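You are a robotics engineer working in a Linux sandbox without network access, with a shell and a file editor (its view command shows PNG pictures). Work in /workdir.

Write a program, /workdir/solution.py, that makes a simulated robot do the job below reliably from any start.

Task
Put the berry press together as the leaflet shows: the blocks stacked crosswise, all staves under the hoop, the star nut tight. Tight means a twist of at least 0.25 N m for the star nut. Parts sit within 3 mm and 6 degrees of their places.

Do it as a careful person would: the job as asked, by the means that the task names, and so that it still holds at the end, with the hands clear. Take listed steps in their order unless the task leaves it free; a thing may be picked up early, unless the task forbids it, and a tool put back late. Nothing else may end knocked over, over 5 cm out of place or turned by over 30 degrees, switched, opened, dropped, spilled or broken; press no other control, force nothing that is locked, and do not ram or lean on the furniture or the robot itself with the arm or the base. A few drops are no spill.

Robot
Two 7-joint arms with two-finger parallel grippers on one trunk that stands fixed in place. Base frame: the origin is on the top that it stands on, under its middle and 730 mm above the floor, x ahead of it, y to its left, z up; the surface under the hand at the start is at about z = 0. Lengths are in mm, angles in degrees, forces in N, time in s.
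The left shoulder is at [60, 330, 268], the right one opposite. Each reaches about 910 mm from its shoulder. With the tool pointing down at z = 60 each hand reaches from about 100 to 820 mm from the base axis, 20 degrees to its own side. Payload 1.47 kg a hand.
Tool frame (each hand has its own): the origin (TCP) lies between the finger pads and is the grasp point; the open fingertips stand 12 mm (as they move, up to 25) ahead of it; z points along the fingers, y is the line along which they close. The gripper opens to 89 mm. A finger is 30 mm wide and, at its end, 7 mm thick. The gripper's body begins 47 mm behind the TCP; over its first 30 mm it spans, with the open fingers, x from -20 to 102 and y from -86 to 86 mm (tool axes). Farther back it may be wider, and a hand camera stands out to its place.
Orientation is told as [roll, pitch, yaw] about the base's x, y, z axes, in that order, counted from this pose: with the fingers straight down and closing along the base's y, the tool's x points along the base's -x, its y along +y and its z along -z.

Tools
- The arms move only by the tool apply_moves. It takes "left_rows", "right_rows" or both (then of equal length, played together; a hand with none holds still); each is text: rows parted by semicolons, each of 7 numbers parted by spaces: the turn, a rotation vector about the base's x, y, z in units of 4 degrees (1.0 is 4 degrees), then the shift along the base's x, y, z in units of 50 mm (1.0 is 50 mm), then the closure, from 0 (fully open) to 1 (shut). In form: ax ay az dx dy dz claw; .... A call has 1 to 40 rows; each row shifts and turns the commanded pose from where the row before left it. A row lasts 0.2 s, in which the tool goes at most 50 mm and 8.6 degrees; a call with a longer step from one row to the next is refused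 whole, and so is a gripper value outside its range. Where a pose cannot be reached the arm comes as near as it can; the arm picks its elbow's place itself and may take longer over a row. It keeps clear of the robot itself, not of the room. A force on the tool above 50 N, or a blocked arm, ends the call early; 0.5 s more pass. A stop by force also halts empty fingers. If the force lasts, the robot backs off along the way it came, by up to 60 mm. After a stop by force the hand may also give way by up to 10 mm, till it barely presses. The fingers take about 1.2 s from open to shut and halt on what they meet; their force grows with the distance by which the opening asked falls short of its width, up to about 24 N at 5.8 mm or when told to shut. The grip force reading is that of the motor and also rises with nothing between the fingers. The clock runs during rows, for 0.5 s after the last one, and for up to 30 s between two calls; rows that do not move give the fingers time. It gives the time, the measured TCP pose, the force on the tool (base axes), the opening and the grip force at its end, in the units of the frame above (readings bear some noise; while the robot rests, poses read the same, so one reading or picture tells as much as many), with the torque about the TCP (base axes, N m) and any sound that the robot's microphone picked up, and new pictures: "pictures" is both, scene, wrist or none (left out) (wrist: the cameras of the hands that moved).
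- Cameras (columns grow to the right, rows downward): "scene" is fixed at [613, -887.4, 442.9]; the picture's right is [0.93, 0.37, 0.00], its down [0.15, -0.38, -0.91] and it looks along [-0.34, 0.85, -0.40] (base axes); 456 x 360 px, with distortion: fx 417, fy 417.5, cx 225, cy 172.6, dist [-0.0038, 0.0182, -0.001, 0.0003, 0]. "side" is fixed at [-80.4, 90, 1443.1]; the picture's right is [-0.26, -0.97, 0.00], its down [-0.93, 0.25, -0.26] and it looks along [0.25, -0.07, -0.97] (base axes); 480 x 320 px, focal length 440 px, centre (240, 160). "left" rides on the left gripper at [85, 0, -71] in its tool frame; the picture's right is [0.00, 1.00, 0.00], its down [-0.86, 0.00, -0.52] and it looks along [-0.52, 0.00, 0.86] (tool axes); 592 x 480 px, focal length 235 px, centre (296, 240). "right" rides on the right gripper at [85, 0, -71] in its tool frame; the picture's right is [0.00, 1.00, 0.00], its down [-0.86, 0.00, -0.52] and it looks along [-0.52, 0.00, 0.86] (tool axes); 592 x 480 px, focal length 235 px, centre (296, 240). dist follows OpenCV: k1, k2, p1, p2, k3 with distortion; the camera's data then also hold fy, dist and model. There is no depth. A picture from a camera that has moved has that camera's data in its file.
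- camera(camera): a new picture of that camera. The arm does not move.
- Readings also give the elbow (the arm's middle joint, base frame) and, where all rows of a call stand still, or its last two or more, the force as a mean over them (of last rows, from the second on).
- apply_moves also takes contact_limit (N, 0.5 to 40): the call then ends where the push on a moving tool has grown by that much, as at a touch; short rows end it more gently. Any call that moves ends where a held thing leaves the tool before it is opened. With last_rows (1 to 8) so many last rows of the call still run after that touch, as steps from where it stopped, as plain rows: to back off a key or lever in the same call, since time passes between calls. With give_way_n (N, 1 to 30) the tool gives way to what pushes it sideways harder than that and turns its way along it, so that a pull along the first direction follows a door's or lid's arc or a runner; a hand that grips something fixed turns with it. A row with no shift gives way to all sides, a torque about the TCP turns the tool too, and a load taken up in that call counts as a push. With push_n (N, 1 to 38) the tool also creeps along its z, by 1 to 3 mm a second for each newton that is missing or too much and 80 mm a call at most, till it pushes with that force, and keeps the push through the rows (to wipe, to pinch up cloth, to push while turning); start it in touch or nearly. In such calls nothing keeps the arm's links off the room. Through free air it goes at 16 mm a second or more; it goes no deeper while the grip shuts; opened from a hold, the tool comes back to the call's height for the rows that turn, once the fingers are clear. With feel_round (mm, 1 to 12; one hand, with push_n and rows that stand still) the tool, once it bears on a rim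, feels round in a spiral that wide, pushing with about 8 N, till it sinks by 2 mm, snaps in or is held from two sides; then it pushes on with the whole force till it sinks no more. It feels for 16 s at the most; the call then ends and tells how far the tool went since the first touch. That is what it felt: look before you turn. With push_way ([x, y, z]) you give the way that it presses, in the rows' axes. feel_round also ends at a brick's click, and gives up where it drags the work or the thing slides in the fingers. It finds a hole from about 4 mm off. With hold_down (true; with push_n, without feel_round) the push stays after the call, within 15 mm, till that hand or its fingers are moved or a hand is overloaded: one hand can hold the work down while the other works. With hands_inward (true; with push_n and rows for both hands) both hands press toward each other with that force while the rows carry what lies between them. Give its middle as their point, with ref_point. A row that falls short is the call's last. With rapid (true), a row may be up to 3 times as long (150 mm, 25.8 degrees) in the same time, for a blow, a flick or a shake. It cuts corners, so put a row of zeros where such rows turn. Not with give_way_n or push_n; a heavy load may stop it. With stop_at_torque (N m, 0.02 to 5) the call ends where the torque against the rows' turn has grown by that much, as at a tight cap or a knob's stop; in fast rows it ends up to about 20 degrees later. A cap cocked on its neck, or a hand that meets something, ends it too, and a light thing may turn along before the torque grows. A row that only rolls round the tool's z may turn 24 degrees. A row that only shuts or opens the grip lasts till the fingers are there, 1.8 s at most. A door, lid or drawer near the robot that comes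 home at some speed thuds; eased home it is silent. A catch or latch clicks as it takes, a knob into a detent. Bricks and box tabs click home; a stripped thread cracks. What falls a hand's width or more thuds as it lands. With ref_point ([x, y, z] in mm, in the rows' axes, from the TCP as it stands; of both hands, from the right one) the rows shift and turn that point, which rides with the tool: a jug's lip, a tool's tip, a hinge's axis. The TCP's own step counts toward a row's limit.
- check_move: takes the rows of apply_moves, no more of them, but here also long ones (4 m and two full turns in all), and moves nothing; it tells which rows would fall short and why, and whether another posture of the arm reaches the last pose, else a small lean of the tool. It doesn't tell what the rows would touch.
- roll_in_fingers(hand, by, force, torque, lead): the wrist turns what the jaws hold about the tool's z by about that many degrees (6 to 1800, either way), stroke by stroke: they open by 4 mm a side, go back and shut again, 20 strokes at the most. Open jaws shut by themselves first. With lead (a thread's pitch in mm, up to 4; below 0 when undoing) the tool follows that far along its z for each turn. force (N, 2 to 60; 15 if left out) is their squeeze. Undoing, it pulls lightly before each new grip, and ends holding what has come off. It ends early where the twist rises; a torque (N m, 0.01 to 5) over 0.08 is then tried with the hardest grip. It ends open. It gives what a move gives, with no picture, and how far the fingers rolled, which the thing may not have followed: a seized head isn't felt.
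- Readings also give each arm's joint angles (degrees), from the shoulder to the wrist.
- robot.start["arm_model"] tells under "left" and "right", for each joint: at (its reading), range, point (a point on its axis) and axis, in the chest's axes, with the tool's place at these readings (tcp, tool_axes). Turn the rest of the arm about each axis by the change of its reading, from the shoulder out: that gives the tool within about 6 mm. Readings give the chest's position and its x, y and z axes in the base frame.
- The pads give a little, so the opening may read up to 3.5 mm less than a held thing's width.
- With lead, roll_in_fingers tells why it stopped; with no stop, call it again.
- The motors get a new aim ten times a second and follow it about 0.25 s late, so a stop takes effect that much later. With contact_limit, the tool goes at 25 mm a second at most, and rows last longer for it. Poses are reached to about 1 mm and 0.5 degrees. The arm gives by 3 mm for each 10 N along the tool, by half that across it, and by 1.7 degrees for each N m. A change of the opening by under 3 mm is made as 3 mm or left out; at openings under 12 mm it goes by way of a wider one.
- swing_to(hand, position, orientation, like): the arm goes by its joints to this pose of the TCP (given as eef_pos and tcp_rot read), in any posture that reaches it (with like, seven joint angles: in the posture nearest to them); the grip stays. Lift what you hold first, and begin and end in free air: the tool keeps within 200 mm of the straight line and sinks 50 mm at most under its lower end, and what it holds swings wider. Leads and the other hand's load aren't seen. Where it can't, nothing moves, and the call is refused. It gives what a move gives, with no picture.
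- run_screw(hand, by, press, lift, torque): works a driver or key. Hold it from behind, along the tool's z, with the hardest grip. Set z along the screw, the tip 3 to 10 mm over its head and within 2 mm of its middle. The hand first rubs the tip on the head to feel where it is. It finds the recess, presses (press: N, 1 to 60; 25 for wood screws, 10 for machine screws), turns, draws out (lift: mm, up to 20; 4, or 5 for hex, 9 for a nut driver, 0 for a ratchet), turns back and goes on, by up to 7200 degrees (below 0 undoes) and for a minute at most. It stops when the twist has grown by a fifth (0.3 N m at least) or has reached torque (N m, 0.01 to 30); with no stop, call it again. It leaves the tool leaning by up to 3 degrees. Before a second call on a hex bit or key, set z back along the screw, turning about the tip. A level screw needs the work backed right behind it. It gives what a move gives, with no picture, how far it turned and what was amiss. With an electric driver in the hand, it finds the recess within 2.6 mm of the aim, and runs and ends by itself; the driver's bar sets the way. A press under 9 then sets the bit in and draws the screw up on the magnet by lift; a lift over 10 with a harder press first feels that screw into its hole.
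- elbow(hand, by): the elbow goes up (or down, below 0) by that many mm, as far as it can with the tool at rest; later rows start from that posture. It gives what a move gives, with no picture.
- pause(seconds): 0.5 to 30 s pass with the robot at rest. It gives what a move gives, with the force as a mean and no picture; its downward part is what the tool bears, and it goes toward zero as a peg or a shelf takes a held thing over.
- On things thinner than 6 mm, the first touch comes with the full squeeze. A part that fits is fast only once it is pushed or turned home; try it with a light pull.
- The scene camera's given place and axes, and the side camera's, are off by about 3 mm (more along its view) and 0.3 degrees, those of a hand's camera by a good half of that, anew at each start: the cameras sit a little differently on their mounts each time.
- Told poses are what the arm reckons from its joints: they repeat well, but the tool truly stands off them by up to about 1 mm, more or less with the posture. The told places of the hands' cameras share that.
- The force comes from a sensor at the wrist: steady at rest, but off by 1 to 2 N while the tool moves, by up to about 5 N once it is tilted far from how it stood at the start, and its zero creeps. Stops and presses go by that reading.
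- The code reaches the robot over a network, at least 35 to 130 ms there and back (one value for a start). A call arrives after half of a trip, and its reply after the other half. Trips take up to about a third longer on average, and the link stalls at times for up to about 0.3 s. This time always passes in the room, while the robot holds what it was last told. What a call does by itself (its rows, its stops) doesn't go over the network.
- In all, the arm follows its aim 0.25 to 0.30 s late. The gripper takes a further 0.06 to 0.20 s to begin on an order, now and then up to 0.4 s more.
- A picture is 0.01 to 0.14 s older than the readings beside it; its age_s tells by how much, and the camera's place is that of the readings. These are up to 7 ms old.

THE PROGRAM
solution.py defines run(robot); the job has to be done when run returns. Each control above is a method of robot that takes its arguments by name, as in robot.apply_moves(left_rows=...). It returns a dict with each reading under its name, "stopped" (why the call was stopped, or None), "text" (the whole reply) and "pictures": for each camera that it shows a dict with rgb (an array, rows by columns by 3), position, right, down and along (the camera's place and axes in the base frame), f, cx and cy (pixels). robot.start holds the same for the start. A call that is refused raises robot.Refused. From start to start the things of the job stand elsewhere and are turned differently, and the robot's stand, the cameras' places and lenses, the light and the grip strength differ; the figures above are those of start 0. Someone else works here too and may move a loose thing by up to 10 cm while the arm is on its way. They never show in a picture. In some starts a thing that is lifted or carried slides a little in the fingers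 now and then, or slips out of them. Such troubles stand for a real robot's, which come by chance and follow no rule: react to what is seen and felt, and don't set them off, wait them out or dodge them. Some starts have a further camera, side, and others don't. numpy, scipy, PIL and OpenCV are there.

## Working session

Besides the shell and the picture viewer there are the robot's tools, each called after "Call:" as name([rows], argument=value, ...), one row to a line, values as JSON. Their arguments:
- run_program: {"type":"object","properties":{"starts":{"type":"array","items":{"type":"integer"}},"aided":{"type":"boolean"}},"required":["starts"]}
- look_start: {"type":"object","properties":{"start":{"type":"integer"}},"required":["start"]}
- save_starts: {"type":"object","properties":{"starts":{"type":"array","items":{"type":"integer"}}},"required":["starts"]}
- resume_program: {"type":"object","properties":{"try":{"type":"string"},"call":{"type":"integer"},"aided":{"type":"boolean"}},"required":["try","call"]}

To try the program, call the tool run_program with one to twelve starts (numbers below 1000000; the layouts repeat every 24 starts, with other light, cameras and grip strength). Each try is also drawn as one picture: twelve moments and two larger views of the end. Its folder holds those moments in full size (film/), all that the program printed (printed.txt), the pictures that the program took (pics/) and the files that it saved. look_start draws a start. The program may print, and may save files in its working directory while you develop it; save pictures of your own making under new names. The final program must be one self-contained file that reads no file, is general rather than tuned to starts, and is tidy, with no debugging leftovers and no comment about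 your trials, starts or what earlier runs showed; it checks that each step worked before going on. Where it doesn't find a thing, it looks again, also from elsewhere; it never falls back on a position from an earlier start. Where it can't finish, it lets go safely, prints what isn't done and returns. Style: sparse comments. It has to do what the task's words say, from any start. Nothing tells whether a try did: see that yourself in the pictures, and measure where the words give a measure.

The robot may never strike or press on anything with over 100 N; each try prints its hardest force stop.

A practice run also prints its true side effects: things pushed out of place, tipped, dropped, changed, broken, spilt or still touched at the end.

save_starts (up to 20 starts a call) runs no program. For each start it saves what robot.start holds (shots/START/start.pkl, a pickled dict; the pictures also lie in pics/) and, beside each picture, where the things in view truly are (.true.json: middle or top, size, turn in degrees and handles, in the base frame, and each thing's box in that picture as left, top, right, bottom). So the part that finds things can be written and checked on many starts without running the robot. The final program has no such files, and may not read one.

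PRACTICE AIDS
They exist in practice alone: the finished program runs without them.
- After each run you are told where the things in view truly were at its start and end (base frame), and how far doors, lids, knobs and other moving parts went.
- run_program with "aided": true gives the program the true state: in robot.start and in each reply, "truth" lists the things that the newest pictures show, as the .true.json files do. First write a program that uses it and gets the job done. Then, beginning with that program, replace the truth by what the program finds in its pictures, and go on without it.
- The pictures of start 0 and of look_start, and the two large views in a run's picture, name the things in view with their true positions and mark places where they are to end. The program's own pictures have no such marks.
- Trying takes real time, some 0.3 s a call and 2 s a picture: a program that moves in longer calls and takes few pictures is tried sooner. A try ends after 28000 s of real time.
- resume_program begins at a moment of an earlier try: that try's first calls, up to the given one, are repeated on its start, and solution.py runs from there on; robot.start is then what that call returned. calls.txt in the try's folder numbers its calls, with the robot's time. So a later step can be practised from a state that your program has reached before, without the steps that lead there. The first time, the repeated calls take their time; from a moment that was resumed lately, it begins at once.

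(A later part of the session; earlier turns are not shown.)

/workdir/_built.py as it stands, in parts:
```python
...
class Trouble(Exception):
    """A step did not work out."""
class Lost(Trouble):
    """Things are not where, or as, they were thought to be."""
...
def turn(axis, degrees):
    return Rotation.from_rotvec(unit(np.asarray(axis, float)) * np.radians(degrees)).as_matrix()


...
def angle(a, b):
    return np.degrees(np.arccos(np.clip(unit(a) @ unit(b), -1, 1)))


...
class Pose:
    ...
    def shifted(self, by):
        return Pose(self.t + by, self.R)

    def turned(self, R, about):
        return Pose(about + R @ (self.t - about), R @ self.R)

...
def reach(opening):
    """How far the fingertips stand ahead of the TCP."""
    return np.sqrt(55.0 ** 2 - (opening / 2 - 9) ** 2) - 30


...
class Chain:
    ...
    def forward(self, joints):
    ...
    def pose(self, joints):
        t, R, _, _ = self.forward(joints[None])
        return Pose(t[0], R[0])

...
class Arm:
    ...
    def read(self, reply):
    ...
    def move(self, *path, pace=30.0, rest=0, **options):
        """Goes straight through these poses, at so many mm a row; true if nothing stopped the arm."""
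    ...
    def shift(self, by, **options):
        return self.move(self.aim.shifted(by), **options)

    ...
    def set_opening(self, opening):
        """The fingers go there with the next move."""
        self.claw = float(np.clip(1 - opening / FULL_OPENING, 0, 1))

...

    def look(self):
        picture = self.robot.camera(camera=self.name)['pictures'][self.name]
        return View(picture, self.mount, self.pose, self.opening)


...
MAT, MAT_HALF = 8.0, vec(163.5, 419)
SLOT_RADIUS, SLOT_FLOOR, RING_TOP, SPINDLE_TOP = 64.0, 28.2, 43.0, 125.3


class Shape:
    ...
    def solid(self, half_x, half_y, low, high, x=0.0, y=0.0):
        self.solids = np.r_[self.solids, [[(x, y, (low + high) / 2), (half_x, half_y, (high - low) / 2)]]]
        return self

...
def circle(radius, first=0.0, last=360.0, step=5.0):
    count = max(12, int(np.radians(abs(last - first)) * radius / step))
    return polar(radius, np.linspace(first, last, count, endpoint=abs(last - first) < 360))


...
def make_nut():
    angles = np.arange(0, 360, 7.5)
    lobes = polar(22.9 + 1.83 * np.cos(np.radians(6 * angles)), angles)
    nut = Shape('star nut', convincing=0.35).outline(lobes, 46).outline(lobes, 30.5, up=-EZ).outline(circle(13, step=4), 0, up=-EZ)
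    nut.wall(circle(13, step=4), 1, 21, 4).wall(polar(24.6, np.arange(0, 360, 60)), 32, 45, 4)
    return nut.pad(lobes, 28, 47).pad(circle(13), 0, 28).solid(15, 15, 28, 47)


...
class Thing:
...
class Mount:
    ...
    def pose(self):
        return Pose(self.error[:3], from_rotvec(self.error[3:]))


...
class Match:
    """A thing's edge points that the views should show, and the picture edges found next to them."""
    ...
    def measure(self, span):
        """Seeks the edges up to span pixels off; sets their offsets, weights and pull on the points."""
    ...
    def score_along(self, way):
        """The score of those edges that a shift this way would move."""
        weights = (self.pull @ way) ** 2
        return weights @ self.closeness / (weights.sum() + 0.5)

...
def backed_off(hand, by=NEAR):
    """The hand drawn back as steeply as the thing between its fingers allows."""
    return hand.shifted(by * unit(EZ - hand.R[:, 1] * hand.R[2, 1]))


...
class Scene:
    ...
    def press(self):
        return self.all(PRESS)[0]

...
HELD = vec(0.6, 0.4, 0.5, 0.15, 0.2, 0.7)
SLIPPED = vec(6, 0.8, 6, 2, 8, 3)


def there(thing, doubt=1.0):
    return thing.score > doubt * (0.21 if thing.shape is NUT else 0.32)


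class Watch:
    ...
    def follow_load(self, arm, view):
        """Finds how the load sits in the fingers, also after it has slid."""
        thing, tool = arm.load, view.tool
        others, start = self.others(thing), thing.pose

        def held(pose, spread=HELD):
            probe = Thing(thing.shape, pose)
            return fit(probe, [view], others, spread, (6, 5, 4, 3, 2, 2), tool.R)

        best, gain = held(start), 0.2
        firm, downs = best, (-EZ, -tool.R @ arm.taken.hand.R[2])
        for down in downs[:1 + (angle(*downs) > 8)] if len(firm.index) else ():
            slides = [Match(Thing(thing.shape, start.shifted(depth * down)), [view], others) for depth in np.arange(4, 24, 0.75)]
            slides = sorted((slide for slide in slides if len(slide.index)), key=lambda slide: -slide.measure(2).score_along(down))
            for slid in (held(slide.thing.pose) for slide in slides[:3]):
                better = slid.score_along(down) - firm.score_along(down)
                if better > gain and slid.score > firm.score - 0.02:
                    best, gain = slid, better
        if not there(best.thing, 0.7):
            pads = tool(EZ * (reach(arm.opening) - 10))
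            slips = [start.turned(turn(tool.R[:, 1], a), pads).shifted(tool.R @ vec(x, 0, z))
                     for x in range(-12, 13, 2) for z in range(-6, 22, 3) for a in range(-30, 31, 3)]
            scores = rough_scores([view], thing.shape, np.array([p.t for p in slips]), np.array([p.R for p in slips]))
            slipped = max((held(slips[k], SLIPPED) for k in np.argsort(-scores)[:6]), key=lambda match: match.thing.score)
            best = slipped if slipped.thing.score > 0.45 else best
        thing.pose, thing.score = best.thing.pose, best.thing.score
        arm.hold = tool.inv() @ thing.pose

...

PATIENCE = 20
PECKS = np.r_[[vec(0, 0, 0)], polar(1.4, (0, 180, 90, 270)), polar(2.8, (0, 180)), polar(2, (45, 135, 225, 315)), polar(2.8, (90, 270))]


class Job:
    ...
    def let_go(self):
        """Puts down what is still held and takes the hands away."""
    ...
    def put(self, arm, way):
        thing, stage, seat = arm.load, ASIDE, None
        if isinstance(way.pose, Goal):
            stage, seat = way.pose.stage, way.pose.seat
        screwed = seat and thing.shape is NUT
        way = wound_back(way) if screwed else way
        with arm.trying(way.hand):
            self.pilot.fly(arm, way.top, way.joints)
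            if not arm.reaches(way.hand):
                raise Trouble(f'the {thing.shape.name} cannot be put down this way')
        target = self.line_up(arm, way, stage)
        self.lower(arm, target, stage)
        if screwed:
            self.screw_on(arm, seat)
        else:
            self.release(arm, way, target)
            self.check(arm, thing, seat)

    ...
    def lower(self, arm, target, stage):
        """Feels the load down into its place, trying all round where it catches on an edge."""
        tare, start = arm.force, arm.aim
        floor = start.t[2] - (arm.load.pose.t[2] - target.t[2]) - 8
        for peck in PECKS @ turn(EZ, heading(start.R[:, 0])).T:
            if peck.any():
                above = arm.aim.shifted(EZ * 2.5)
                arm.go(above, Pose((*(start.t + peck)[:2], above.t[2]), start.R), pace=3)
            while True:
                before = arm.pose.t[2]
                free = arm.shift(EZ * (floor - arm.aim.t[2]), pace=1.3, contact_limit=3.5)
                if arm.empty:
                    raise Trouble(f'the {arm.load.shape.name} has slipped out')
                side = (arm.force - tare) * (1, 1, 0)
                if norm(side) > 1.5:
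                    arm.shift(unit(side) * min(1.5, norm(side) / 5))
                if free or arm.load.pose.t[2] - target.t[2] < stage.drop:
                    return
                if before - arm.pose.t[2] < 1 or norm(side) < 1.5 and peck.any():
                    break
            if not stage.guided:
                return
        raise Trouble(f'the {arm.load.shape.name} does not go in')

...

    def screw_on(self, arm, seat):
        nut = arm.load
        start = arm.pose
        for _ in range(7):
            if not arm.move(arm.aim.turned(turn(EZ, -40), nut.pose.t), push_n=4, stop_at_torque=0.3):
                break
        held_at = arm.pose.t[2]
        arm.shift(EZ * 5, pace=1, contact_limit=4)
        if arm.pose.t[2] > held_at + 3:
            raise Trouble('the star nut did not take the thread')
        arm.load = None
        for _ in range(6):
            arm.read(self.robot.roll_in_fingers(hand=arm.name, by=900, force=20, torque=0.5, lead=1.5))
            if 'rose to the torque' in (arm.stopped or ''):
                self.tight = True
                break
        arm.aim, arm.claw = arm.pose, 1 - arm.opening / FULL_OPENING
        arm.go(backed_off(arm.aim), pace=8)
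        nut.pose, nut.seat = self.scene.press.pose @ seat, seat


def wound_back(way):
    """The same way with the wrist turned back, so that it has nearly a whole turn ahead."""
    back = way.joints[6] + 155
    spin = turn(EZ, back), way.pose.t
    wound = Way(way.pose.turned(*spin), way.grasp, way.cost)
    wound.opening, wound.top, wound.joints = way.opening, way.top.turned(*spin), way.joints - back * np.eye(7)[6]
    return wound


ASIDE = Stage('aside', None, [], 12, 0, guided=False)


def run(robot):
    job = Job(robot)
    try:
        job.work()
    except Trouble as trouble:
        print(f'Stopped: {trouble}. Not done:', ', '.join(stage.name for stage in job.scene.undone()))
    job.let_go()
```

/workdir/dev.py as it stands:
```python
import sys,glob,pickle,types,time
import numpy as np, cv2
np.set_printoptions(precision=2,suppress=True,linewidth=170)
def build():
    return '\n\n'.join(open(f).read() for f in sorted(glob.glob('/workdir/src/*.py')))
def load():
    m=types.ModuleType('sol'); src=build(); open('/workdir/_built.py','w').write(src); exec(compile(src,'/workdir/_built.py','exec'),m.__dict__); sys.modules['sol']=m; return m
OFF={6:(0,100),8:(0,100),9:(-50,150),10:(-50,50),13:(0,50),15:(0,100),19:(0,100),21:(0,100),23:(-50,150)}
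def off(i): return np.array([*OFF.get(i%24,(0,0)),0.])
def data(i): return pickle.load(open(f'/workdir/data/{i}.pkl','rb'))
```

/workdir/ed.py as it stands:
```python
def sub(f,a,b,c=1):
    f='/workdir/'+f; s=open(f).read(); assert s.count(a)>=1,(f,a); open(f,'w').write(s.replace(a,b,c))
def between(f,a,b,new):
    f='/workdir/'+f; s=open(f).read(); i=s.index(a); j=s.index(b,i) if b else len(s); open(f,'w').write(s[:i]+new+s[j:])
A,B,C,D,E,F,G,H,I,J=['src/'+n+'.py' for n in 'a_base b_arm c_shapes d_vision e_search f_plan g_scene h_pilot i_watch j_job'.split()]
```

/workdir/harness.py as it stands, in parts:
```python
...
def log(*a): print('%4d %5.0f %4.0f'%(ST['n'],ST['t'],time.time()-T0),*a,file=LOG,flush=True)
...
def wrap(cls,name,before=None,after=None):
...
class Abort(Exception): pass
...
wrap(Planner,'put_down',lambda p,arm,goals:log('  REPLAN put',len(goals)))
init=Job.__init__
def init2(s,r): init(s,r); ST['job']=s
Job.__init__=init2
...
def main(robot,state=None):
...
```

```bash
cd /workdir && ./lg 025_start1 571 700 all | tail -60; cat t_load.py
```

```text
 571  1014  663    refine hoop (341.4 -74.4 129.8) y-84.1 t0.1 sc0.75L moved (0.8 -0.4 -0.3) 0.1  True
 571  1014  663    press moved (0.2 -0.3 0.0) 0.07 (339.7 -74.3 7.9 0.1 0.1 0.0)
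 571  1014  663   CHECK hoop (341.4 -74.4 129.8) y-84.1 t0.1 sc0.75L seated (1.8 0.1)  
 571  1014  663 PLAN star nut 0.3s star nut (302.7 -212.7 31.8) y19.9 t0.0 sc0.42L left final to (339.7 -74.3 132.1) gap 8.9 30.0 cost 2.5 0.0 0.6 w 44 op 66 56 tilt 0 0
 572  1016  665       . swing r (269.4 -470.9 350.4) (0.1 -0.2 80.2) F (-0.2 0.7 -0.2) op 34.4 j7 66 
 573  1020  667       . swing l (302.9 -212.6 223.8) (0.1 0.1 79.9) F (-0.5 -0.1 1.4) op 24.1 j7 -34 
 576  1026  671       . apply l (303.2 -212.9 113.9) (0.1 0.1 79.9) F (-0.2 -0.2 1.3) op 65.5 j7 -34 
 577  1026  672    refine star nut (303.4 -213.0 31.8) y80.0 t0.0 sc0.31L moved (0.7 -0.3 0.0) 0.1  
 578  1030  674       . apply l (303.7 -213.1 64.2) (0.0 0.1 79.9) F (-0.3 -0.1 1.4) op 65.5 j7 -34 
 579  1032  681       . apply l (303.5 -213.2 64.2) (0.0 0.1 79.9) F (-0.4 -0.1 1.5) op 43.3 j7 -34 
 580  1035  686       . apply l (303.5 -212.8 223.9) (0.1 0.1 79.9) F (-0.4 -0.5 -0.1) op 43.3 j7 -34 
 581  1040  691       . swing l (339.6 -74.6 237.5) (0.0 0.0 -89.6) F (-0.4 -0.4 0.1) op 43.3 j7 -176 
 583  1040  692    load star nut (339.9 -74.6 205.0) y-89.5 t0.1 sc0.27L in hand (0.3 0.3 0.1) (0.0 -0.0 -0.0) 
 583  1040  692    press moved (0.6 -0.5 0.0) 0.11 (340.3 -74.8 8.0 -0.0 0.1 -0.1)
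 584  1042  695       . apply l (340.3 -74.6 195.7) (0.0 0.0 -90.0) F (-0.4 0.0 0.3) op 43.3 j7 -174 
 585  1042  695    load star nut (340.8 -74.7 163.3) y-89.9 t0.1 sc0.28L in hand (-0.1 0.2 -0.1) (0.0 0.0 0.0) 
 585  1042  695    press moved (0.1 -0.2 0.0) 0.06 (340.4 -74.9 8.2 0.0 0.0 -0.2)
 586  1043  696       . apply l (339.7 -75.9 195.4) (0.0 0.0 -90.0) F (-0.3 0.0 0.4) op 43.3 j7 -174 
 587  1046  703       . apply l (339.9 -74.7 184.7) (0.0 0.1 -90.0) F (0.0 0.1 1.4) op 43.3 j7 -174 stopped in row 10 (left hand): TOUCH
 587  1046  703   LOWER  calls 1 height 11.0 side (0.0 0.0)
 588  1047  709       . apply l (339.9 -74.7 184.8) (0.4 0.6 -99.2) F (-1.5 2.5 3.2) op 43.3 j7 -176 
 589  1048  713       . apply l (339.9 -74.7 184.8) (0.3 0.6 -99.3) F (-1.4 3.0 3.5) op 43.3 j7 -175 
 590  1049  717       . apply l (339.9 -74.7 184.8) (0.3 0.6 -99.3) F (-1.1 2.8 3.5) op 43.3 j7 -175 
 591  1050  721       . apply l (339.9 -74.7 184.8) (0.3 0.6 -99.3) F (-1.2 2.9 3.3) op 43.3 j7 -175 
 592  1050  725       . apply l (340.0 -74.7 184.8) (0.3 0.6 -99.4) F (-1.3 3.0 3.4) op 43.3 j7 -175 
 593  1051  730       . apply l (340.0 -74.7 184.8) (0.3 0.5 -99.4) F (-1.2 3.0 3.4) op 43.3 j7 -175 
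 594  1052  734       . apply l (340.0 -74.7 184.8) (0.3 0.5 -99.4) F (-1.1 3.0 3.5) op 43.3 j7 -175 
 595  1054  741       . apply l (340.0 -74.7 184.8) (0.3 0.5 -99.4) F (-0.8 -0.2 0.2) op 43.3 j7 -175 stopped in row 5 (left hand): TOUCH
 596  1119  906       . roll_ l (339.9 -75.6 182.0) (0.1 0.1 -79.5) F (-0.2 0.0 1.0) op 64.4 j7 -170 
 597  1185 1065       . roll_ l (339.8 -74.3 179.1) (-0.2 0.2 -69.6) F (-0.3 0.2 1.2) op 64.4 j7 -176 
 598  1233 1192       . roll_ l (339.9 -75.2 177.8) (-0.1 -0.8 117.1) F (-0.3 0.3 0.9) op 64.8 j7 -1 the twist at the wrist rose to the torque asked for
 599  1235 1193       . apply l (339.5 -75.0 227.5) (-0.2 -0.8 117.1) F (-0.3 0.3 1.1) op 64.8 j7 -4 
 600  1238 1195       . swing l (271.0 469.4 349.4) (-0.2 0.0 -79.9) F (-0.3 0.3 1.2) op 64.8 j7 66 
 600  1238 1195 END undone [] robot time 959
import sys
from rl import *
for run in sys.argv[1:]:
  for n in numbers(run):
    if not os.path.exists(f'runs/{run}/ov/%04d_load.jpg'%n): continue
    J,arm,v=scene_at(run,n); t=arm.load; h=arm.hold; e0=err(t,v.truth); T=time.time()
    J.watch.follow_load(arm,v); e=err(t,v.truth); d=arm.hold(t.shape.middle)-h(t.shape.middle)
    if norm(d)>float(os.environ.get("M",1.5)) or e is not None and norm(e)>2.2: print(run,n,t.shape.name,'sc %.2f'%t.score,'moved',f1(d),f1(rotvec(arm.hold.R@h.R.T)),'err',e0 is not None and f1(e0),'->',e is not None and f1(e),'%.2fs'%(time.time()-T))
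```

```bash
cd /workdir && cp -r src /tmp/src_ctx4 && python3 - <<'EOF'
from ed import *
between(I,"        best, gain = held(start), 0.2\n","        if not there(best.thing, 0.7):",'''        best = firm = held(start)
        downs, gain = (-EZ, -tool.R @ arm.taken.hand.R[2]), 0.12
        for down in downs[:1 + (angle(*downs) > 8)] if len(firm.index) else ():
            slides = [Match(Thing(thing.shape, start.shifted(depth * down)), [view], others) for depth in SLIDES]
            scores = vec(*(slide.measure(2).score_along(down) if len(slide.index) else 0 for slide in slides))
            unmoved = max(0.42, firm.score_along(down), *scores[SLIDES < 3.5])
            for k in np.argsort(-scores * (SLIDES > 3.5))[:3]:
                slid = held(slides[k].thing.pose)
                better = slid.score_along(down) - unmoved if len(slid.index) else 0
                if better > gain and slid.score > firm.score - 0.02:
                    best, gain = slid, better
''')
sub(I,"SLIPPED = vec(6, 0.8, 6, 2, 8, 3)\n","SLIPPED = vec(6, 0.8, 6, 2, 8, 3)\nSLIDES = np.arange(-1, 24, 0.75)\n")
sub(J,"- target.t[2]) - 8\n","- target.t[2]) - 25\n")
between(J,"    def screw_on(self, arm, seat):","ASIDE = Stage",'''    def screw_on(self, arm, seat):
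        """Starts the nut on the thread, runs it down and makes sure that it has come to bear."""
        nut, home = arm.load, self.scene.press.pose @ seat
        arm.move(*(arm.aim.turned(turn(EZ, -by), nut.pose.t) for by in (90, 180, 270)), push_n=4, stop_at_torque=0.3)
        held_at = arm.pose.t[2]
        arm.shift(EZ * 5, pace=1, contact_limit=4)
        if arm.empty or arm.pose.t[2] > held_at + 3:
            raise Trouble('the star nut did not take the thread')
        arm.load, nut.pose, nut.seat = None, home, seat
        for _ in range(3):
            for _ in range(6):
                arm.roll(900, torque=TIGHT, lead=PITCH)
                if 'rose to the torque' in (arm.stopped or '') or 'shut on nothing' in (arm.stopped or ''):
                    break
            tight, grip = 'rose to the torque' in (arm.stopped or ''), arm.aim
            excess = self.feel_top(arm, home.t[2] + NUT_HEIGHT)
            if excess < -10:
                nut.seat = None
                raise Lost([nut])
            self.tight = tight and excess < 2.5
            if self.tight:
                return
            arm.grip(70)
            arm.go(grip, pace=3, contact_limit=8)
            if tight:
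                arm.roll(-360, torque=2 * TIGHT, lead=-PITCH)
        arm.go(backed_off(arm.aim), pace=8)

    @staticmethod
    def feel_top(arm, height):
        """Touches what is under the hand with shut fingers, and tells how far that stands above a height."""
        arm.go(backed_off(arm.aim), pace=8)
        above = arm.aim
        arm.grip(0)
        arm.shift(EZ * (height - 12 + reach(0) - above.t[2]), pace=1.3, contact_limit=3)
        excess = arm.pose.t[2] - reach(0) - height
        arm.go(above, pace=8)
        return excess


def wound_back(arm, way):
    """The same way with the wrist turned back, so that it has nearly a whole turn ahead."""
    sense = np.sign(arm.chain.forward(way.joints[None])[3][0, 6, 2])
    back = 150 - sense * way.joints[6]
    spin = turn(EZ, back), way.pose.t
    wound = Way(way.pose.turned(*spin), way.grasp, way.cost)
    wound.opening, wound.top, wound.joints = way.opening, way.top.turned(*spin), way.joints + sense * back * np.eye(7)[6]
    return wound


''')
sub(J,"wound_back(way) if screwed","wound_back(arm, way) if screwed")
sub(J,"PATIENCE = 20\n","PATIENCE = 20\nTIGHT, PITCH = 0.45, 1.75\n")
sub(C,"SPINDLE_TOP = 64.0, 28.2, 43.0, 125.3\n","SPINDLE_TOP = 64.0, 28.2, 43.0, 125.3\nNUT_HEIGHT = 47.0\n")
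sub(C,"return nut.pad(lobes, 28, 47).pad(circle(13), 0, 28).solid(15, 15, 28, 47)","return nut.pad(lobes, 28, NUT_HEIGHT).pad(circle(13), 0, 28).solid(15, 15, 28, NUT_HEIGHT)")
sub(B,"    def look(self):",'''    def roll(self, by, **options):
        self.read(self.robot.roll_in_fingers(hand=self.name, by=by, force=20, **options))
        self.aim = self.pose
        self.set_opening(self.opening)

    def look(self):''')
between(J,"    except Trouble as trouble:",None,'''    except Trouble as trouble:
        print(f'Stopped: {trouble}.')
    job.let_go()
    undone = [stage.name for stage in job.scene.undone()] + ['tightening the star nut'] * (not job.tight)
    print('Not done: ' + ', '.join(undone) if undone else 'The press is put together and the star nut is tight.')
''')
EOF
cat > solution.py <<'EOF'
exec(open('/workdir/harness.py').read())
def run(robot): main(robot,'/workdir/runs/025_start1/ov/0571_plan.state')
EOF
M=1.5 python3 t_load.py 023_start1 024_start1 025_start1; ls runs | tail
```

```text
019_start0
020_start0
021_start0
021_start1
022_start0
022_start1
023_start0
023_start1
024_start1
025_start1Traceback (most recent call last):
  File "/workdir/t_load.py", line 6, in <module>
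    J,arm,v=scene_at(run,n); t=arm.load; h=arm.hold; e0=err(t,v.truth); T=time.time()
            ~~~~~~~~^^^^^^^
  File "/workdir/rl.py", line 26, in scene_at
    for nm,t,R,lv,seat in d['things']:
                          ~^^^^^^^^^^
KeyError: 'things'
```

```bash
cd /workdir && M=1.5 python3 t_load.py 024_start1 025_start1
```

```text
024_start1 378 stave sc 0.48 moved (0.0 -0.1 4.9) (0.0 0.0 -0.1) err False -> False 0.06s
024_start1 398 stave sc 0.52 moved (-0.0 -0.1 -0.3) (-0.0 0.1 -0.1) err (-1.0 -0.9 -2.8) -> (-1.1 -0.9 -2.4) 0.06s
024_start1 608 stave sc 0.42 moved (-0.2 0.1 0.0) (-0.0 -0.0 0.1) err (1.2 1.9 -0.5) -> (1.2 1.8 -0.6) 0.04s
025_start1 398 stave sc 0.45 moved (-0.3 -0.1 -0.4) (0.0 0.1 -0.1) err (-1.1 -1.5 -3.8) -> (-1.4 -1.6 -3.4) 0.06s
025_start1 445 stave sc 0.33 moved (0.0 -0.1 -0.1) (-0.0 0.0 -0.1) err (0.0 -0.0 -13.9) -> (0.1 -0.1 -13.9) 0.09s
025_start1 447 stave sc 0.28 moved (0.2 0.1 -0.1) (-0.0 0.0 0.3) err (0.4 -0.7 -26.0) -> (0.4 -0.8 -26.2) 0.10s
```

Call:
resume_program(try="025_start1", call=571, aided=true)

```text
start 1: the program ran to its end; ended at 1227 s after 25 calls; force stops 0; side effects: none; picture: runs/026_start1/film.png
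truly, at the start (base frame, mm): round strainer middle [337.0, 94.0, 18.0], turned -85.0 degrees; half pressing plate middle [391.0, 260.0, 16.0], turned -90.0 degrees; half pressing plate middle [302.0, 281.0, 16.0], turned 80.0 degrees; press block middle [215.0, 315.0, 21.0], turned -61.0 degrees; press block middle [194.0, 94.0, 21.0], turned 124.0 degrees; press block middle [94.0, -155.0, 13.0], turned -152.0 degrees; press block middle [220.0, -395.0, 21.0], turned -90.0 degrees; red thrust disc middle [390.0, -245.0, 13.0], turned -90.0 degrees; basket stave middle [494.0, -51.0, 58.0], turned 4.0 degrees; basket stave middle [557.0, 112.0, 10.0], turned 114.0 degrees; basket stave middle [569.0, 165.0, 16.0], turned -179.0 degrees; basket stave middle [542.0, 208.0, 50.0], turned 178.0 degrees; basket stave middle [540.0, 348.0, 50.0], turned 7.0 degrees; basket stave middle [470.0, -235.0, 58.0], turned -90.0 degrees; basket stave middle [464.0, -182.0, 58.0], turned 119.0 degrees; basket stave middle [508.0, -369.0, 58.0], turned 46.0 degrees
truly, at the end (base frame, mm): round strainer middle [339.0, -75.0, 45.0], turned -98.0 degrees; half pressing plate middle [366.0, -74.0, 48.0], turned -89.0 degrees; half pressing plate middle [315.0, -75.0, 48.0], turned 91.0 degrees; press block middle [320.0, -75.0, 95.0], turned -90.0 degrees; press block middle [340.0, -96.0, 69.0], turned 180.0 degrees; press block middle [361.0, -74.0, 95.0], turned 91.0 degrees; press block middle [340.0, -54.0, 69.0], turned 0.0 degrees; red thrust disc middle [341.0, -74.0, 113.0], turned -15.0 degrees; basket stave middle [392.0, -37.0, 86.0], turned -54.0 degrees; basket stave middle [348.0, 165.0, 14.0], turned -45.0 degrees; basket stave middle [276.0, -75.0, 86.0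], turned 90.0 degrees; basket stave middle [289.0, -112.0, 86.0], turned 126.0 degrees; basket stave middle [359.0, -14.0, 86.0], turned -18.0 degrees; basket stave middle [320.0, -135.0, 86.0], turned 162.0 degrees; basket stave middle [288.0, -37.0, 86.0], turned -126.0 degrees; basket stave middle [359.0, -136.0, 86.0], turned 18.0 degrees
The press is put together and the star nut is tight.
```

View /workdir/runs/026_start1/film.png

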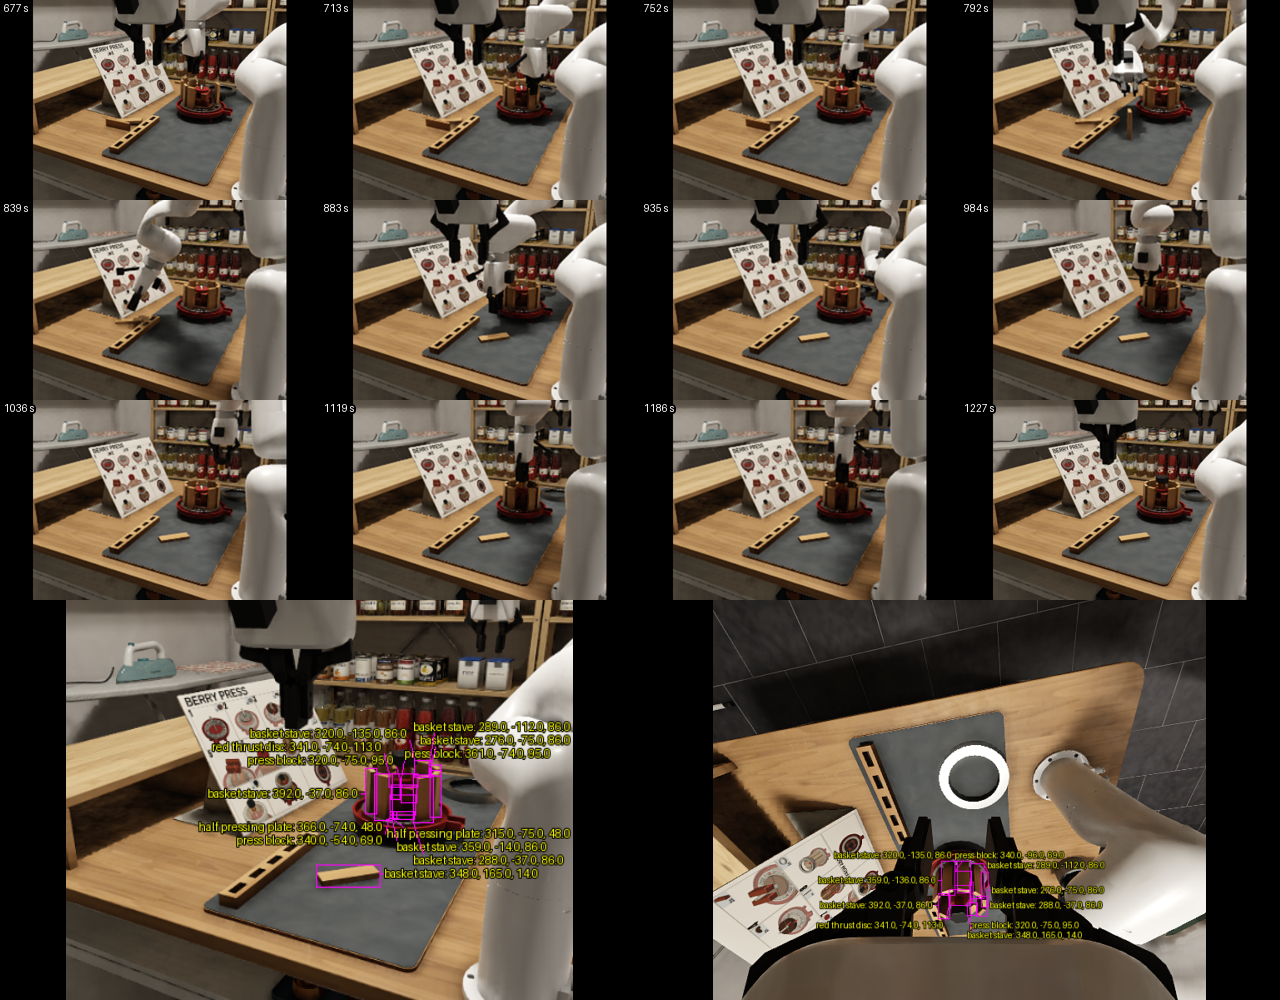

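```bash
cd /workdir && ./lg 026_start1 571 700 all | tail -40; grep -n "PLAN\|CHECK s" runs/025_start1/log.txt | cut -c1-200
```

```text
 571     0  329 PLAN star nut 0.3s star nut (302.7 -212.7 31.8) y19.9 t0.0 sc0.42L left final to (339.7 -74.3 132.1) gap 8.9 30.0 cost 2.5 0.0 0.6 w 44 op 66 56 tilt 0 0
 572  1020  333       . swing r (269.7 -470.1 350.3) (-0.2 0.0 80.2) F (0.1 1.0 -0.2) op 34.8 j7 66 
 573  1023  335       . swing l (302.7 -213.3 224.2) (-0.1 0.0 80.0) F (-0.4 0.0 1.6) op 24.1 j7 -34 
 576  1028  338       . apply l (302.5 -212.7 113.7) (-0.1 0.0 79.9) F (-0.4 -0.1 1.6) op 65.5 j7 -34 
 577  1028  339    refine star nut (303.4 -213.2 31.8) y79.3 t0.0 sc0.31L moved (0.6 -0.4 0.0) 0.6  
 578  1031  340       . apply l (303.2 -213.1 64.2) (-0.2 0.1 79.4) F (-0.4 0.1 1.4) op 65.5 j7 -34 
 579  1033  345       . apply l (302.9 -213.1 64.2) (-0.1 0.1 79.4) F (-0.4 -0.2 1.6) op 43.3 j7 -34 
 580  1036  348       . apply l (303.1 -213.0 223.7) (-0.1 0.0 79.4) F (-0.5 -0.2 0.0) op 43.3 j7 -34 
 581  1041  353       . swing l (339.9 -74.2 237.6) (-0.1 0.0 -85.4) F (-0.5 -0.2 0.3) op 43.3 j7 149 
 583  1041  354    load star nut (340.0 -74.5 205.3) y-85.5 t0.1 sc0.29L in hand (-0.2 0.1 -0.1) (0.0 0.1 -0.1) 
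 583  1041  354    press moved (0.5 -0.4 0.0) 0.12 (340.2 -74.7 7.8 -0.0 -0.1 -0.1)
 584  1044  357       . apply l (339.8 -74.6 195.4) (-0.1 0.0 -85.4) F (-0.5 -0.2 0.3) op 43.3 j7 149 
 585  1044  357    load star nut (340.0 -74.8 162.9) y-85.3 t0.0 sc0.27L in hand (0.2 0.1 0.2) (0.0 0.0 -0.1) 
 585  1044  357    press moved (0.1 0.2 0.0) 0.01 (340.3 -74.6 7.9 -0.0 -0.0 -0.1)
 586  1046  363       . apply l (339.8 -74.5 184.9) (-0.2 0.0 -85.4) F (-0.2 -0.1 1.4) op 43.3 j7 149 stopped in row 10 (left hand): TOUCH
 586  1046  363   LOWER  calls 1 height 11.4 side (0.0 0.0)
 587  1054  391       . apply l (339.6 -74.7 183.5) (-0.2 0.0 4.4) F (-2.9 -2.0 1.9) op 43.3 j7 -119 
 588  1056  395       . apply l (339.6 -74.7 183.5) (-0.2 0.0 4.6) F (-1.3 -1.0 1.3) op 43.3 j7 -119 stopped in row 4 (left hand): TOUCH
 589  1119  529       . roll_ l (340.5 -75.0 179.2) (0.5 -0.2 4.5) F (-0.4 0.1 1.1) op 64.4 j7 -116 
 590  1186  673       . roll_ l (339.7 -74.9 175.5) (0.2 0.0 4.3) F (-0.2 0.2 1.2) op 64.4 j7 -116 
 591  1212  725       . roll_ l (339.8 -75.4 175.1) (-0.2 -0.7 123.0) F (-0.3 0.3 1.1) op 64.4 j7 2 the twist at the wrist rose to the torque asked for
 592  1214  727       . apply l (339.9 -75.2 224.8) (-0.2 -0.7 123.0) F (-0.3 0.4 1.2) op 64.8 j7 1 
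 593  1216  728       . apply l (339.9 -75.2 224.5) (-0.2 -0.7 123.0) F (-0.3 0.3 1.3) op 0.0 j7 1 
 594  1222  734       . apply l (340.2 -75.2 190.2) (-0.2 -0.7 123.0) F (-0.5 0.3 2.0) op 0.0 j7 2 stopped in row 29 (left hand): TOUCH
 595  1224  737       . apply l (340.6 -75.2 225.4) (-0.2 -0.7 123.0) F (-0.3 0.4 1.0) op 0.0 j7 1 
 596  1227  739       . swing l (271.2 469.5 349.8) (-0.1 0.0 -79.9) F (-0.2 0.2 1.3) op 0.0 j7 66 
 596  1227  739 END undone [] robot time 409
1: 385     0  230 PLAN staves 0.1s stave (464.0 -182.0 57.9) y118.7 t0.0 sc0.71L right final to (287.7 -36.6 91.2) gap 17.5 11.6 cost 0.7 0.0 0.6 w 12 op 34 24 tilt 0 0
26: 408   716  292   CHECK stave (287.8 -37.0 85.8) y-125.2 t0.1 sc0.39L seated (0.6 0.9) ERR(-0.2 -0.0 -0.2) true y-126.0 t0 
27: 408   716  292 PLAN staves 0.1s stave (470.0 -234.5 57.9) y-90.5 t180.0 sc0.67L right final to (319.7 -135.0 91.2) gap 30.0 5.9 cost 0.6 0.0 1.0 w 12 op 34 24 tilt 0 0
50: 429   754  346   CHECK stave (319.8 -135.3 86.1) y160.8 t0.2 sc0.43L seated (0.3 1.0) ERR(-0.2 -0.3 0.1) true y162.0 t0 
51: 429   754  346 PLAN staves 0.2s stave (569.2 165.3 15.2) y171.4 t90.0 sc0.79L right ASIDE to (365.2 165.1 58.0) gap 12.5 17.0 cost 3.2 2.0 9.4 w 12 op 34 24 tilt 29 60
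73: 452   792  391   CHECK stave (367.8 161.4 58.0) y120.0 t0.0 sc0.59L aside  ERR(2.8 -4.6 0.0) true y121.0 t180 
74: 452   792  392 PLAN staves 0.1s stave (367.8 161.4 58.0) y120.0 t0.0 sc0.59L left final to (275.5 -74.2 91.2) gap 30.0 6.1 cost 0.5 0.0 1.0 w 12 op 34 24 tilt 0 0
96: 472   829  433   CHECK stave (277.0 -75.5 86.1) y89.0 t0.1 sc0.49L seated (1.3 1.0) ERR(1.0 -0.5 0.1) true y90.0 t180 
97: 472   829  433 PLAN staves 0.2s stave (556.6 112.0 9.4) y113.9 t94.2 sc0.79 left ASIDE to (365.1 115.1 58.0) gap 10.6 30.0 cost 3.6 4.0 9.0 w 31 op 53 43 tilt 25 60
115: 491   865  476   CHECK stave (366.0 116.4 57.9) y0.7 t0.0 sc0.65L aside  ERR(1.0 0.4 -0.1) true y-180.0 t180 
116: 491   865  476 PLAN staves 0.1s stave (366.0 116.4 57.9) y0.7 t0.0 sc0.65L right final to (320.2 -13.8 91.2) gap 30.0 6.8 cost 0.9 0.0 0.7 w 12 op 34 24 tilt 0 0
138: 511   900  523   CHECK stave (321.1 -13.5 85.7) y-162.1 t0.1 sc0.45L seated (1.5 0.3) ERR(0.1 0.5 -0.3) true y-162.0 t180 
139: 511   900  523 PLAN staves 0.2s stave (572.4 -476.5 5.9) y87.4 t90.0 sc0.82L right ASIDE to (225.0 -294.8 57.9) gap 30.0 30.0 cost 5.6 4.0 11.1 w 31 op 53 43 tilt 30 60
159: 532   940  572   CHECK stave (225.2 -294.5 57.9) y30.2 t0.0 sc0.52L aside   
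160: 532   940  572 PLAN staves 0.1s stave (225.2 -294.5 57.9) y30.2 t0.0 sc0.52L left final to (403.6 -74.2 91.2) gap 16.2 5.2 cost 1.5 0.0 1.9 w 12 op 34 24 tilt 0 0
182: 552   982  622   CHECK stave (404.2 -75.4 85.8) y90.4 t0.1 sc0.50L seated (0.5 0.6)  
183: 552   982  622 PLAN hoop 0.4s hoop (344.8 -399.5 17.2) y-0.0 t0.0 sc0.92L right final to (339.9 -74.9 126.2) gap 30.0 2.8 cost 0.6 0.0 9.5 w 23 op 45 35 tilt 0 0
205: 571  1014  663 PLAN star nut 0.3s star nut (302.7 -212.7 31.8) y19.9 t0.0 sc0.42L left final to (339.7 -74.3 132.1) gap 8.9 30.0 cost 2.5 0.0 0.6 w 44 op 66 56 tilt 0 0
```

```bash
cd /workdir && python3 - <<'EOF'
from ed import *
sub(J,"excess < 2.5","excess < 4")
sub('harness.py',"init=Job.__init__\n",'''def b_roll(*a,**k):
    if ST.get('noroll'): raise Abort('nut engaged')
wrap(Arm,'roll',b_roll)
wrap(Job,'feel_top',after=lambda c,r,*a:log('  NUT TOP',r))
init=Job.__init__
''')
EOF
cat > solution.py <<'EOF'
exec(open('/workdir/harness.py').read())
ST['noroll']=True
def run(robot): main(robot)
EOF
```

```text
(no output)
```

Call:
run_program(starts=[0,2], aided=true)

```text
start 0: the program ran to its end; ended at 1117 s after 636 calls; force stops 0; side effects: press nut is still touched; picture: runs/027_start0/film.png
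truly, at the start (base frame, mm): round strainer middle [360.0, 110.0, 18.0], turned -90.0 degrees; half pressing plate middle [391.0, 260.0, 16.0], turned -90.0 degrees; half pressing plate middle [287.0, 314.0, 16.0], turned -15.0 degrees; press block middle [190.0, 344.0, 21.0], turned 106.0 degrees; press block middle [154.0, 72.0, 18.0], turned -163.0 degrees; press block middle [152.0, -274.0, 18.0], turned -5.0 degrees; press block middle [158.0, -414.0, 18.0], turned 37.0 degrees; red thrust disc middle [377.0, -260.0, 13.0], turned 7.0 degrees; basket stave middle [553.0, 81.0, 10.0], turned -94.0 degrees; basket stave middle [466.0, 19.0, 58.0], turned -119.0 degrees; basket stave middle [537.0, 248.0, 50.0], turned 159.0 degrees; basket stave middle [542.0, 160.0, 50.0], turned 17.0 degrees; basket stave middle [434.0, 364.0, 50.0], turned 122.0 degrees; basket stave middle [504.0, -102.0, 58.0], turned 34.0 degrees; basket stave middle [482.0, -152.0, 58.0], turned -26.0 degrees; basket stave middle [548.0, -265.0, 6.0], turned -26.0 degrees
truly, at the end (base frame, mm): round strainer middle [340.0, -74.0, 46.0], turned 127.0 degrees; half pressing plate middle [314.0, -76.0, 48.0], turned 91.0 degrees; half pressing plate middle [366.0, -76.0, 48.0], turned -89.0 degrees; press block middle [340.0, -95.0, 69.0], turned 0.0 degrees; press block middle [340.0, -54.0, 69.0], turned -179.0 degrees; press block middle [361.0, -75.0, 95.0], turned -90.0 degrees; press block middle [319.0, -74.0, 95.0], turned -90.0 degrees; red thrust disc middle [340.0, -74.0, 113.0], turned 6.0 degrees; basket stave middle [320.0, -135.0, 86.0], turned -18.0 degrees; basket stave middle [391.0, -37.0, 86.0], turned -55.0 degrees; basket stave middle [288.0, -112.0, 86.0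], turned 126.0 degrees; basket stave middle [359.0, -14.0, 86.0], turned -18.0 degrees; basket stave middle [276.0, -75.0, 86.0], turned 90.0 degrees; basket stave middle [392.0, -112.0, 86.0], turned 55.0 degrees; basket stave middle [360.0, -135.0, 86.0], turned 18.0 degrees; basket stave middle [321.0, -14.0, 86.0], turned 18.0 degrees
ABORT nut engaged

start 2: the program ran to its end; ended at 1082 s after 666 calls; force stops 0; side effects: press nut is still touched; picture: runs/027_start2/film.png
truly, at the start (base frame, mm): round strainer middle [348.0, 111.0, 18.0], turned 129.0 degrees; half pressing plate middle [375.0, 271.0, 16.0], turned 90.0 degrees; half pressing plate middle [246.0, 297.0, 16.0], turned -95.0 degrees; press block middle [32.0, 205.0, 13.0], turned -101.0 degrees; press block middle [183.0, 102.0, 21.0], turned 51.0 degrees; press block middle [170.0, -236.0, 19.0], turned 64.0 degrees; press block middle [146.0, -416.0, 17.0], turned 153.0 degrees; red thrust disc middle [501.0, -58.0, 13.0], turned -97.0 degrees; basket stave middle [470.0, 85.0, 58.0], turned -90.0 degrees; basket stave middle [573.0, 93.0, 8.0], turned 93.0 degrees; basket stave middle [500.0, 176.0, 58.0], turned 69.0 degrees; basket stave middle [501.0, 283.0, 58.0], turned 134.0 degrees; basket stave middle [417.0, 356.0, 50.0], turned -16.0 degrees; basket stave middle [560.0, -202.0, 13.0], turned -86.0 degrees; basket stave middle [486.0, 2.0, 58.0], turned 158.0 degrees; basket stave middle [569.0, -342.0, 6.0], turned 96.0 degrees
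truly, at the end (base frame, mm): round strainer middle [341.0, -75.0, 46.0], turned -7.0 degrees; half pressing plate middle [315.0, -75.0, 48.0], turned 89.0 degrees; half pressing plate middle [366.0, -74.0, 48.0], turned -90.0 degrees; press block middle [319.0, -74.0, 95.0], turned -90.0 degrees; press block middle [340.0, -96.0, 69.0], turned 0.0 degrees; press block middle [361.0, -74.0, 95.0], turned -89.0 degrees; press block middle [341.0, -53.0, 69.0], turned 179.0 degrees; red thrust disc middle [340.0, -74.0, 113.0], turned -37.0 degrees; basket stave middle [359.0, -14.0, 86.0], turned -18.0 degrees; basket stave middle [392.0, -112.0, 86.0], turned 54.0 degrees; basket stave middle [277.0, -75.0, 86.0], turned -90.0 degrees; basket stave middle [320.0, -136.0, 86.0], turned 162.0 degrees; basket stave middle [289.0, -113.0, 86.0], turned -54.0 degrees; basket stave middle [320.0, -14.0, 86.0], turned 18.0 degrees; basket stave middle [392.0, -38.0, 86.0], turned 127.0 degrees; basket stave middle [288.0, -37.0, 86.0], turned 54.0 degrees
ABORT nut engaged
```

```bash
cd /workdir; cat > brief <<'EOF'
#!/bin/bash
# brief run... : troubles and odd things
for r in "$@"; do echo "== $r"; awk '
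/TROUBLE|REFUSED|FIND|GONE|AUDIT|ABORT|CRASH|END|REPLAN|SOUND|NOT SEATED|PLAN failed|NUT TOP|LOOSE|SURVEY/ {print substr($0,1,190); next}
/LOWER/ { for(i=1;i<=NF;i++) if($i=="calls" && $(i+1)>3) print substr($0,1,150); next}
/ PLAN / { if ($0 ~ /ASIDE/ && $0 !~ /PLAN staves/) print substr($0,1,190); else { match($0,/ [0-9.]+s /); if (substr($0,RSTART+1,RLENGTH-3)+0>15) print substr($0,1,190)} }
/ CHECK .* seated \(/ { match($0,/seated \([0-9.]+ [0-9.]+/); split(substr($0,RSTART+8,RLENGTH-8),a," "); if (a[1]>2.0||a[2]>3) print substr($0,1,160)}
' runs/$r/log.txt; done
EOF
chmod +x brief; ./brief 027_start0 027_start2
```

```text
== 027_start0
  99   117  114 SURVEY  ['(-0.8 0.7 1.6 -3.5 0.6 1.1)', '(0.6 1.3 -1.6 1.8 -1.7 -0.8)'] missing []
 213   359  339 AUDIT 4
 213   359  339      block (339.1 -99.2 67.9) y-178.4 t0.4 sc0.63L LOOSE ERR(-0.9 -1.2 -1.1) true y2.0 t0 
 213   359  339   CHECK block (339.1 -99.2 67.9) y-178.4 t0.4 sc0.63L NOT SEATED (2.4 1.8) ERR(-0.9 -1.2 -1.1) true y2.0 t0 
 269   450  436 AUDIT 4
 269   450  436      block (358.2 -79.4 94.3) y90.2 t0.3 sc0.61L LOOSE ERR(-0.8 -1.4 -0.7) true y-90.0 t0 
 269   450  436   CHECK block (358.2 -79.4 94.3) y90.2 t0.3 sc0.61L NOT SEATED (3.6 0.4) ERR(-0.8 -1.4 -0.7) true y-90.0 t0 
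 288   477  468 PLAN upper blocks 0.9s block (158.4 -414.4 16.8) y-143.8 t7.8 sc0.76 right ASIDE to (225.9 94.8 21.2) gap 14.1 21.3 cost 6.9 1.5 7.1 w 74 op 89.0 86 tilt 40 45
 545   954  995    REFUSED swing_to it found no way there; nothing moved
 585  1029 1098   LOWER  calls 12 height 0.1 side (2.7 0.9)
 634  1108 1213   LOWER  calls 12 height 12.6 side (-0.2 2.8)
 636  1117 1258 ABORT nut engaged
 636  1117 1258 END undone [] robot time 1195
== 027_start2
  97   109  108 SURVEY  ['(0.6 -0.7 1.8 -1.1 0.7 -0.4)', '(-0.2 0.3 1.8 -1.6 -0.9 0.5)'] missing []
 185   303  285 TROUBLE the left hand did not get through
 186   304  286 FIND [array([ 33.08, 205.75,  86.31])]
 209   330  304 AUDIT 5
 259   372  344 SURVEY  ['(0.6 -0.7 1.8 -1.1 0.7 -0.4)', '(-0.2 0.3 1.8 -1.6 -0.9 0.5)'] missing []
 261   383  351    REFUSED swing_to it found no way there; nothing moved
 263   386  352    REFUSED swing_to it found no way there; nothing moved
 265   388  354    REFUSED swing_to it found no way there; nothing moved
 267   389  354    REFUSED swing_to it found no way there; nothing moved
 267   389  354 TROUBLE no clear way for the left arm
 268   389  357    REFUSED swing_to it found no way there; nothing moved
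 270   394  358    REFUSED swing_to it found no way there; nothing moved
 272   396  359    REFUSED swing_to it found no way there; nothing moved
 272   396  360 TROUBLE no clear way for the left arm
 301   449  410    REFUSED swing_to it found no way there; nothing moved
 313   467  433 PLAN upper blocks 1.2s block (34.4 205.4 13.0) y-100.9 t0.0 sc0.77L left ASIDE to (224.9 205.8 21.4) gap 15.5 30.0 cost 9.6 0.0 4.0 w 22 op 44 34 tilt 30 30
 412   637  621   LOWER  calls 6 height -2.0 side (-1.3 0.4)
 520   826  828    REFUSED swing_to it found no way there; nothing moved
 522   827  830    REFUSED swing_to it found no way there; nothing moved
 522   827  830 TROUBLE no clear way for the left arm
 523   828  831   REPLAN put 6
 666  1082 1153 ABORT nut engaged
 666  1082 1153 END undone [] robot time 1086
```

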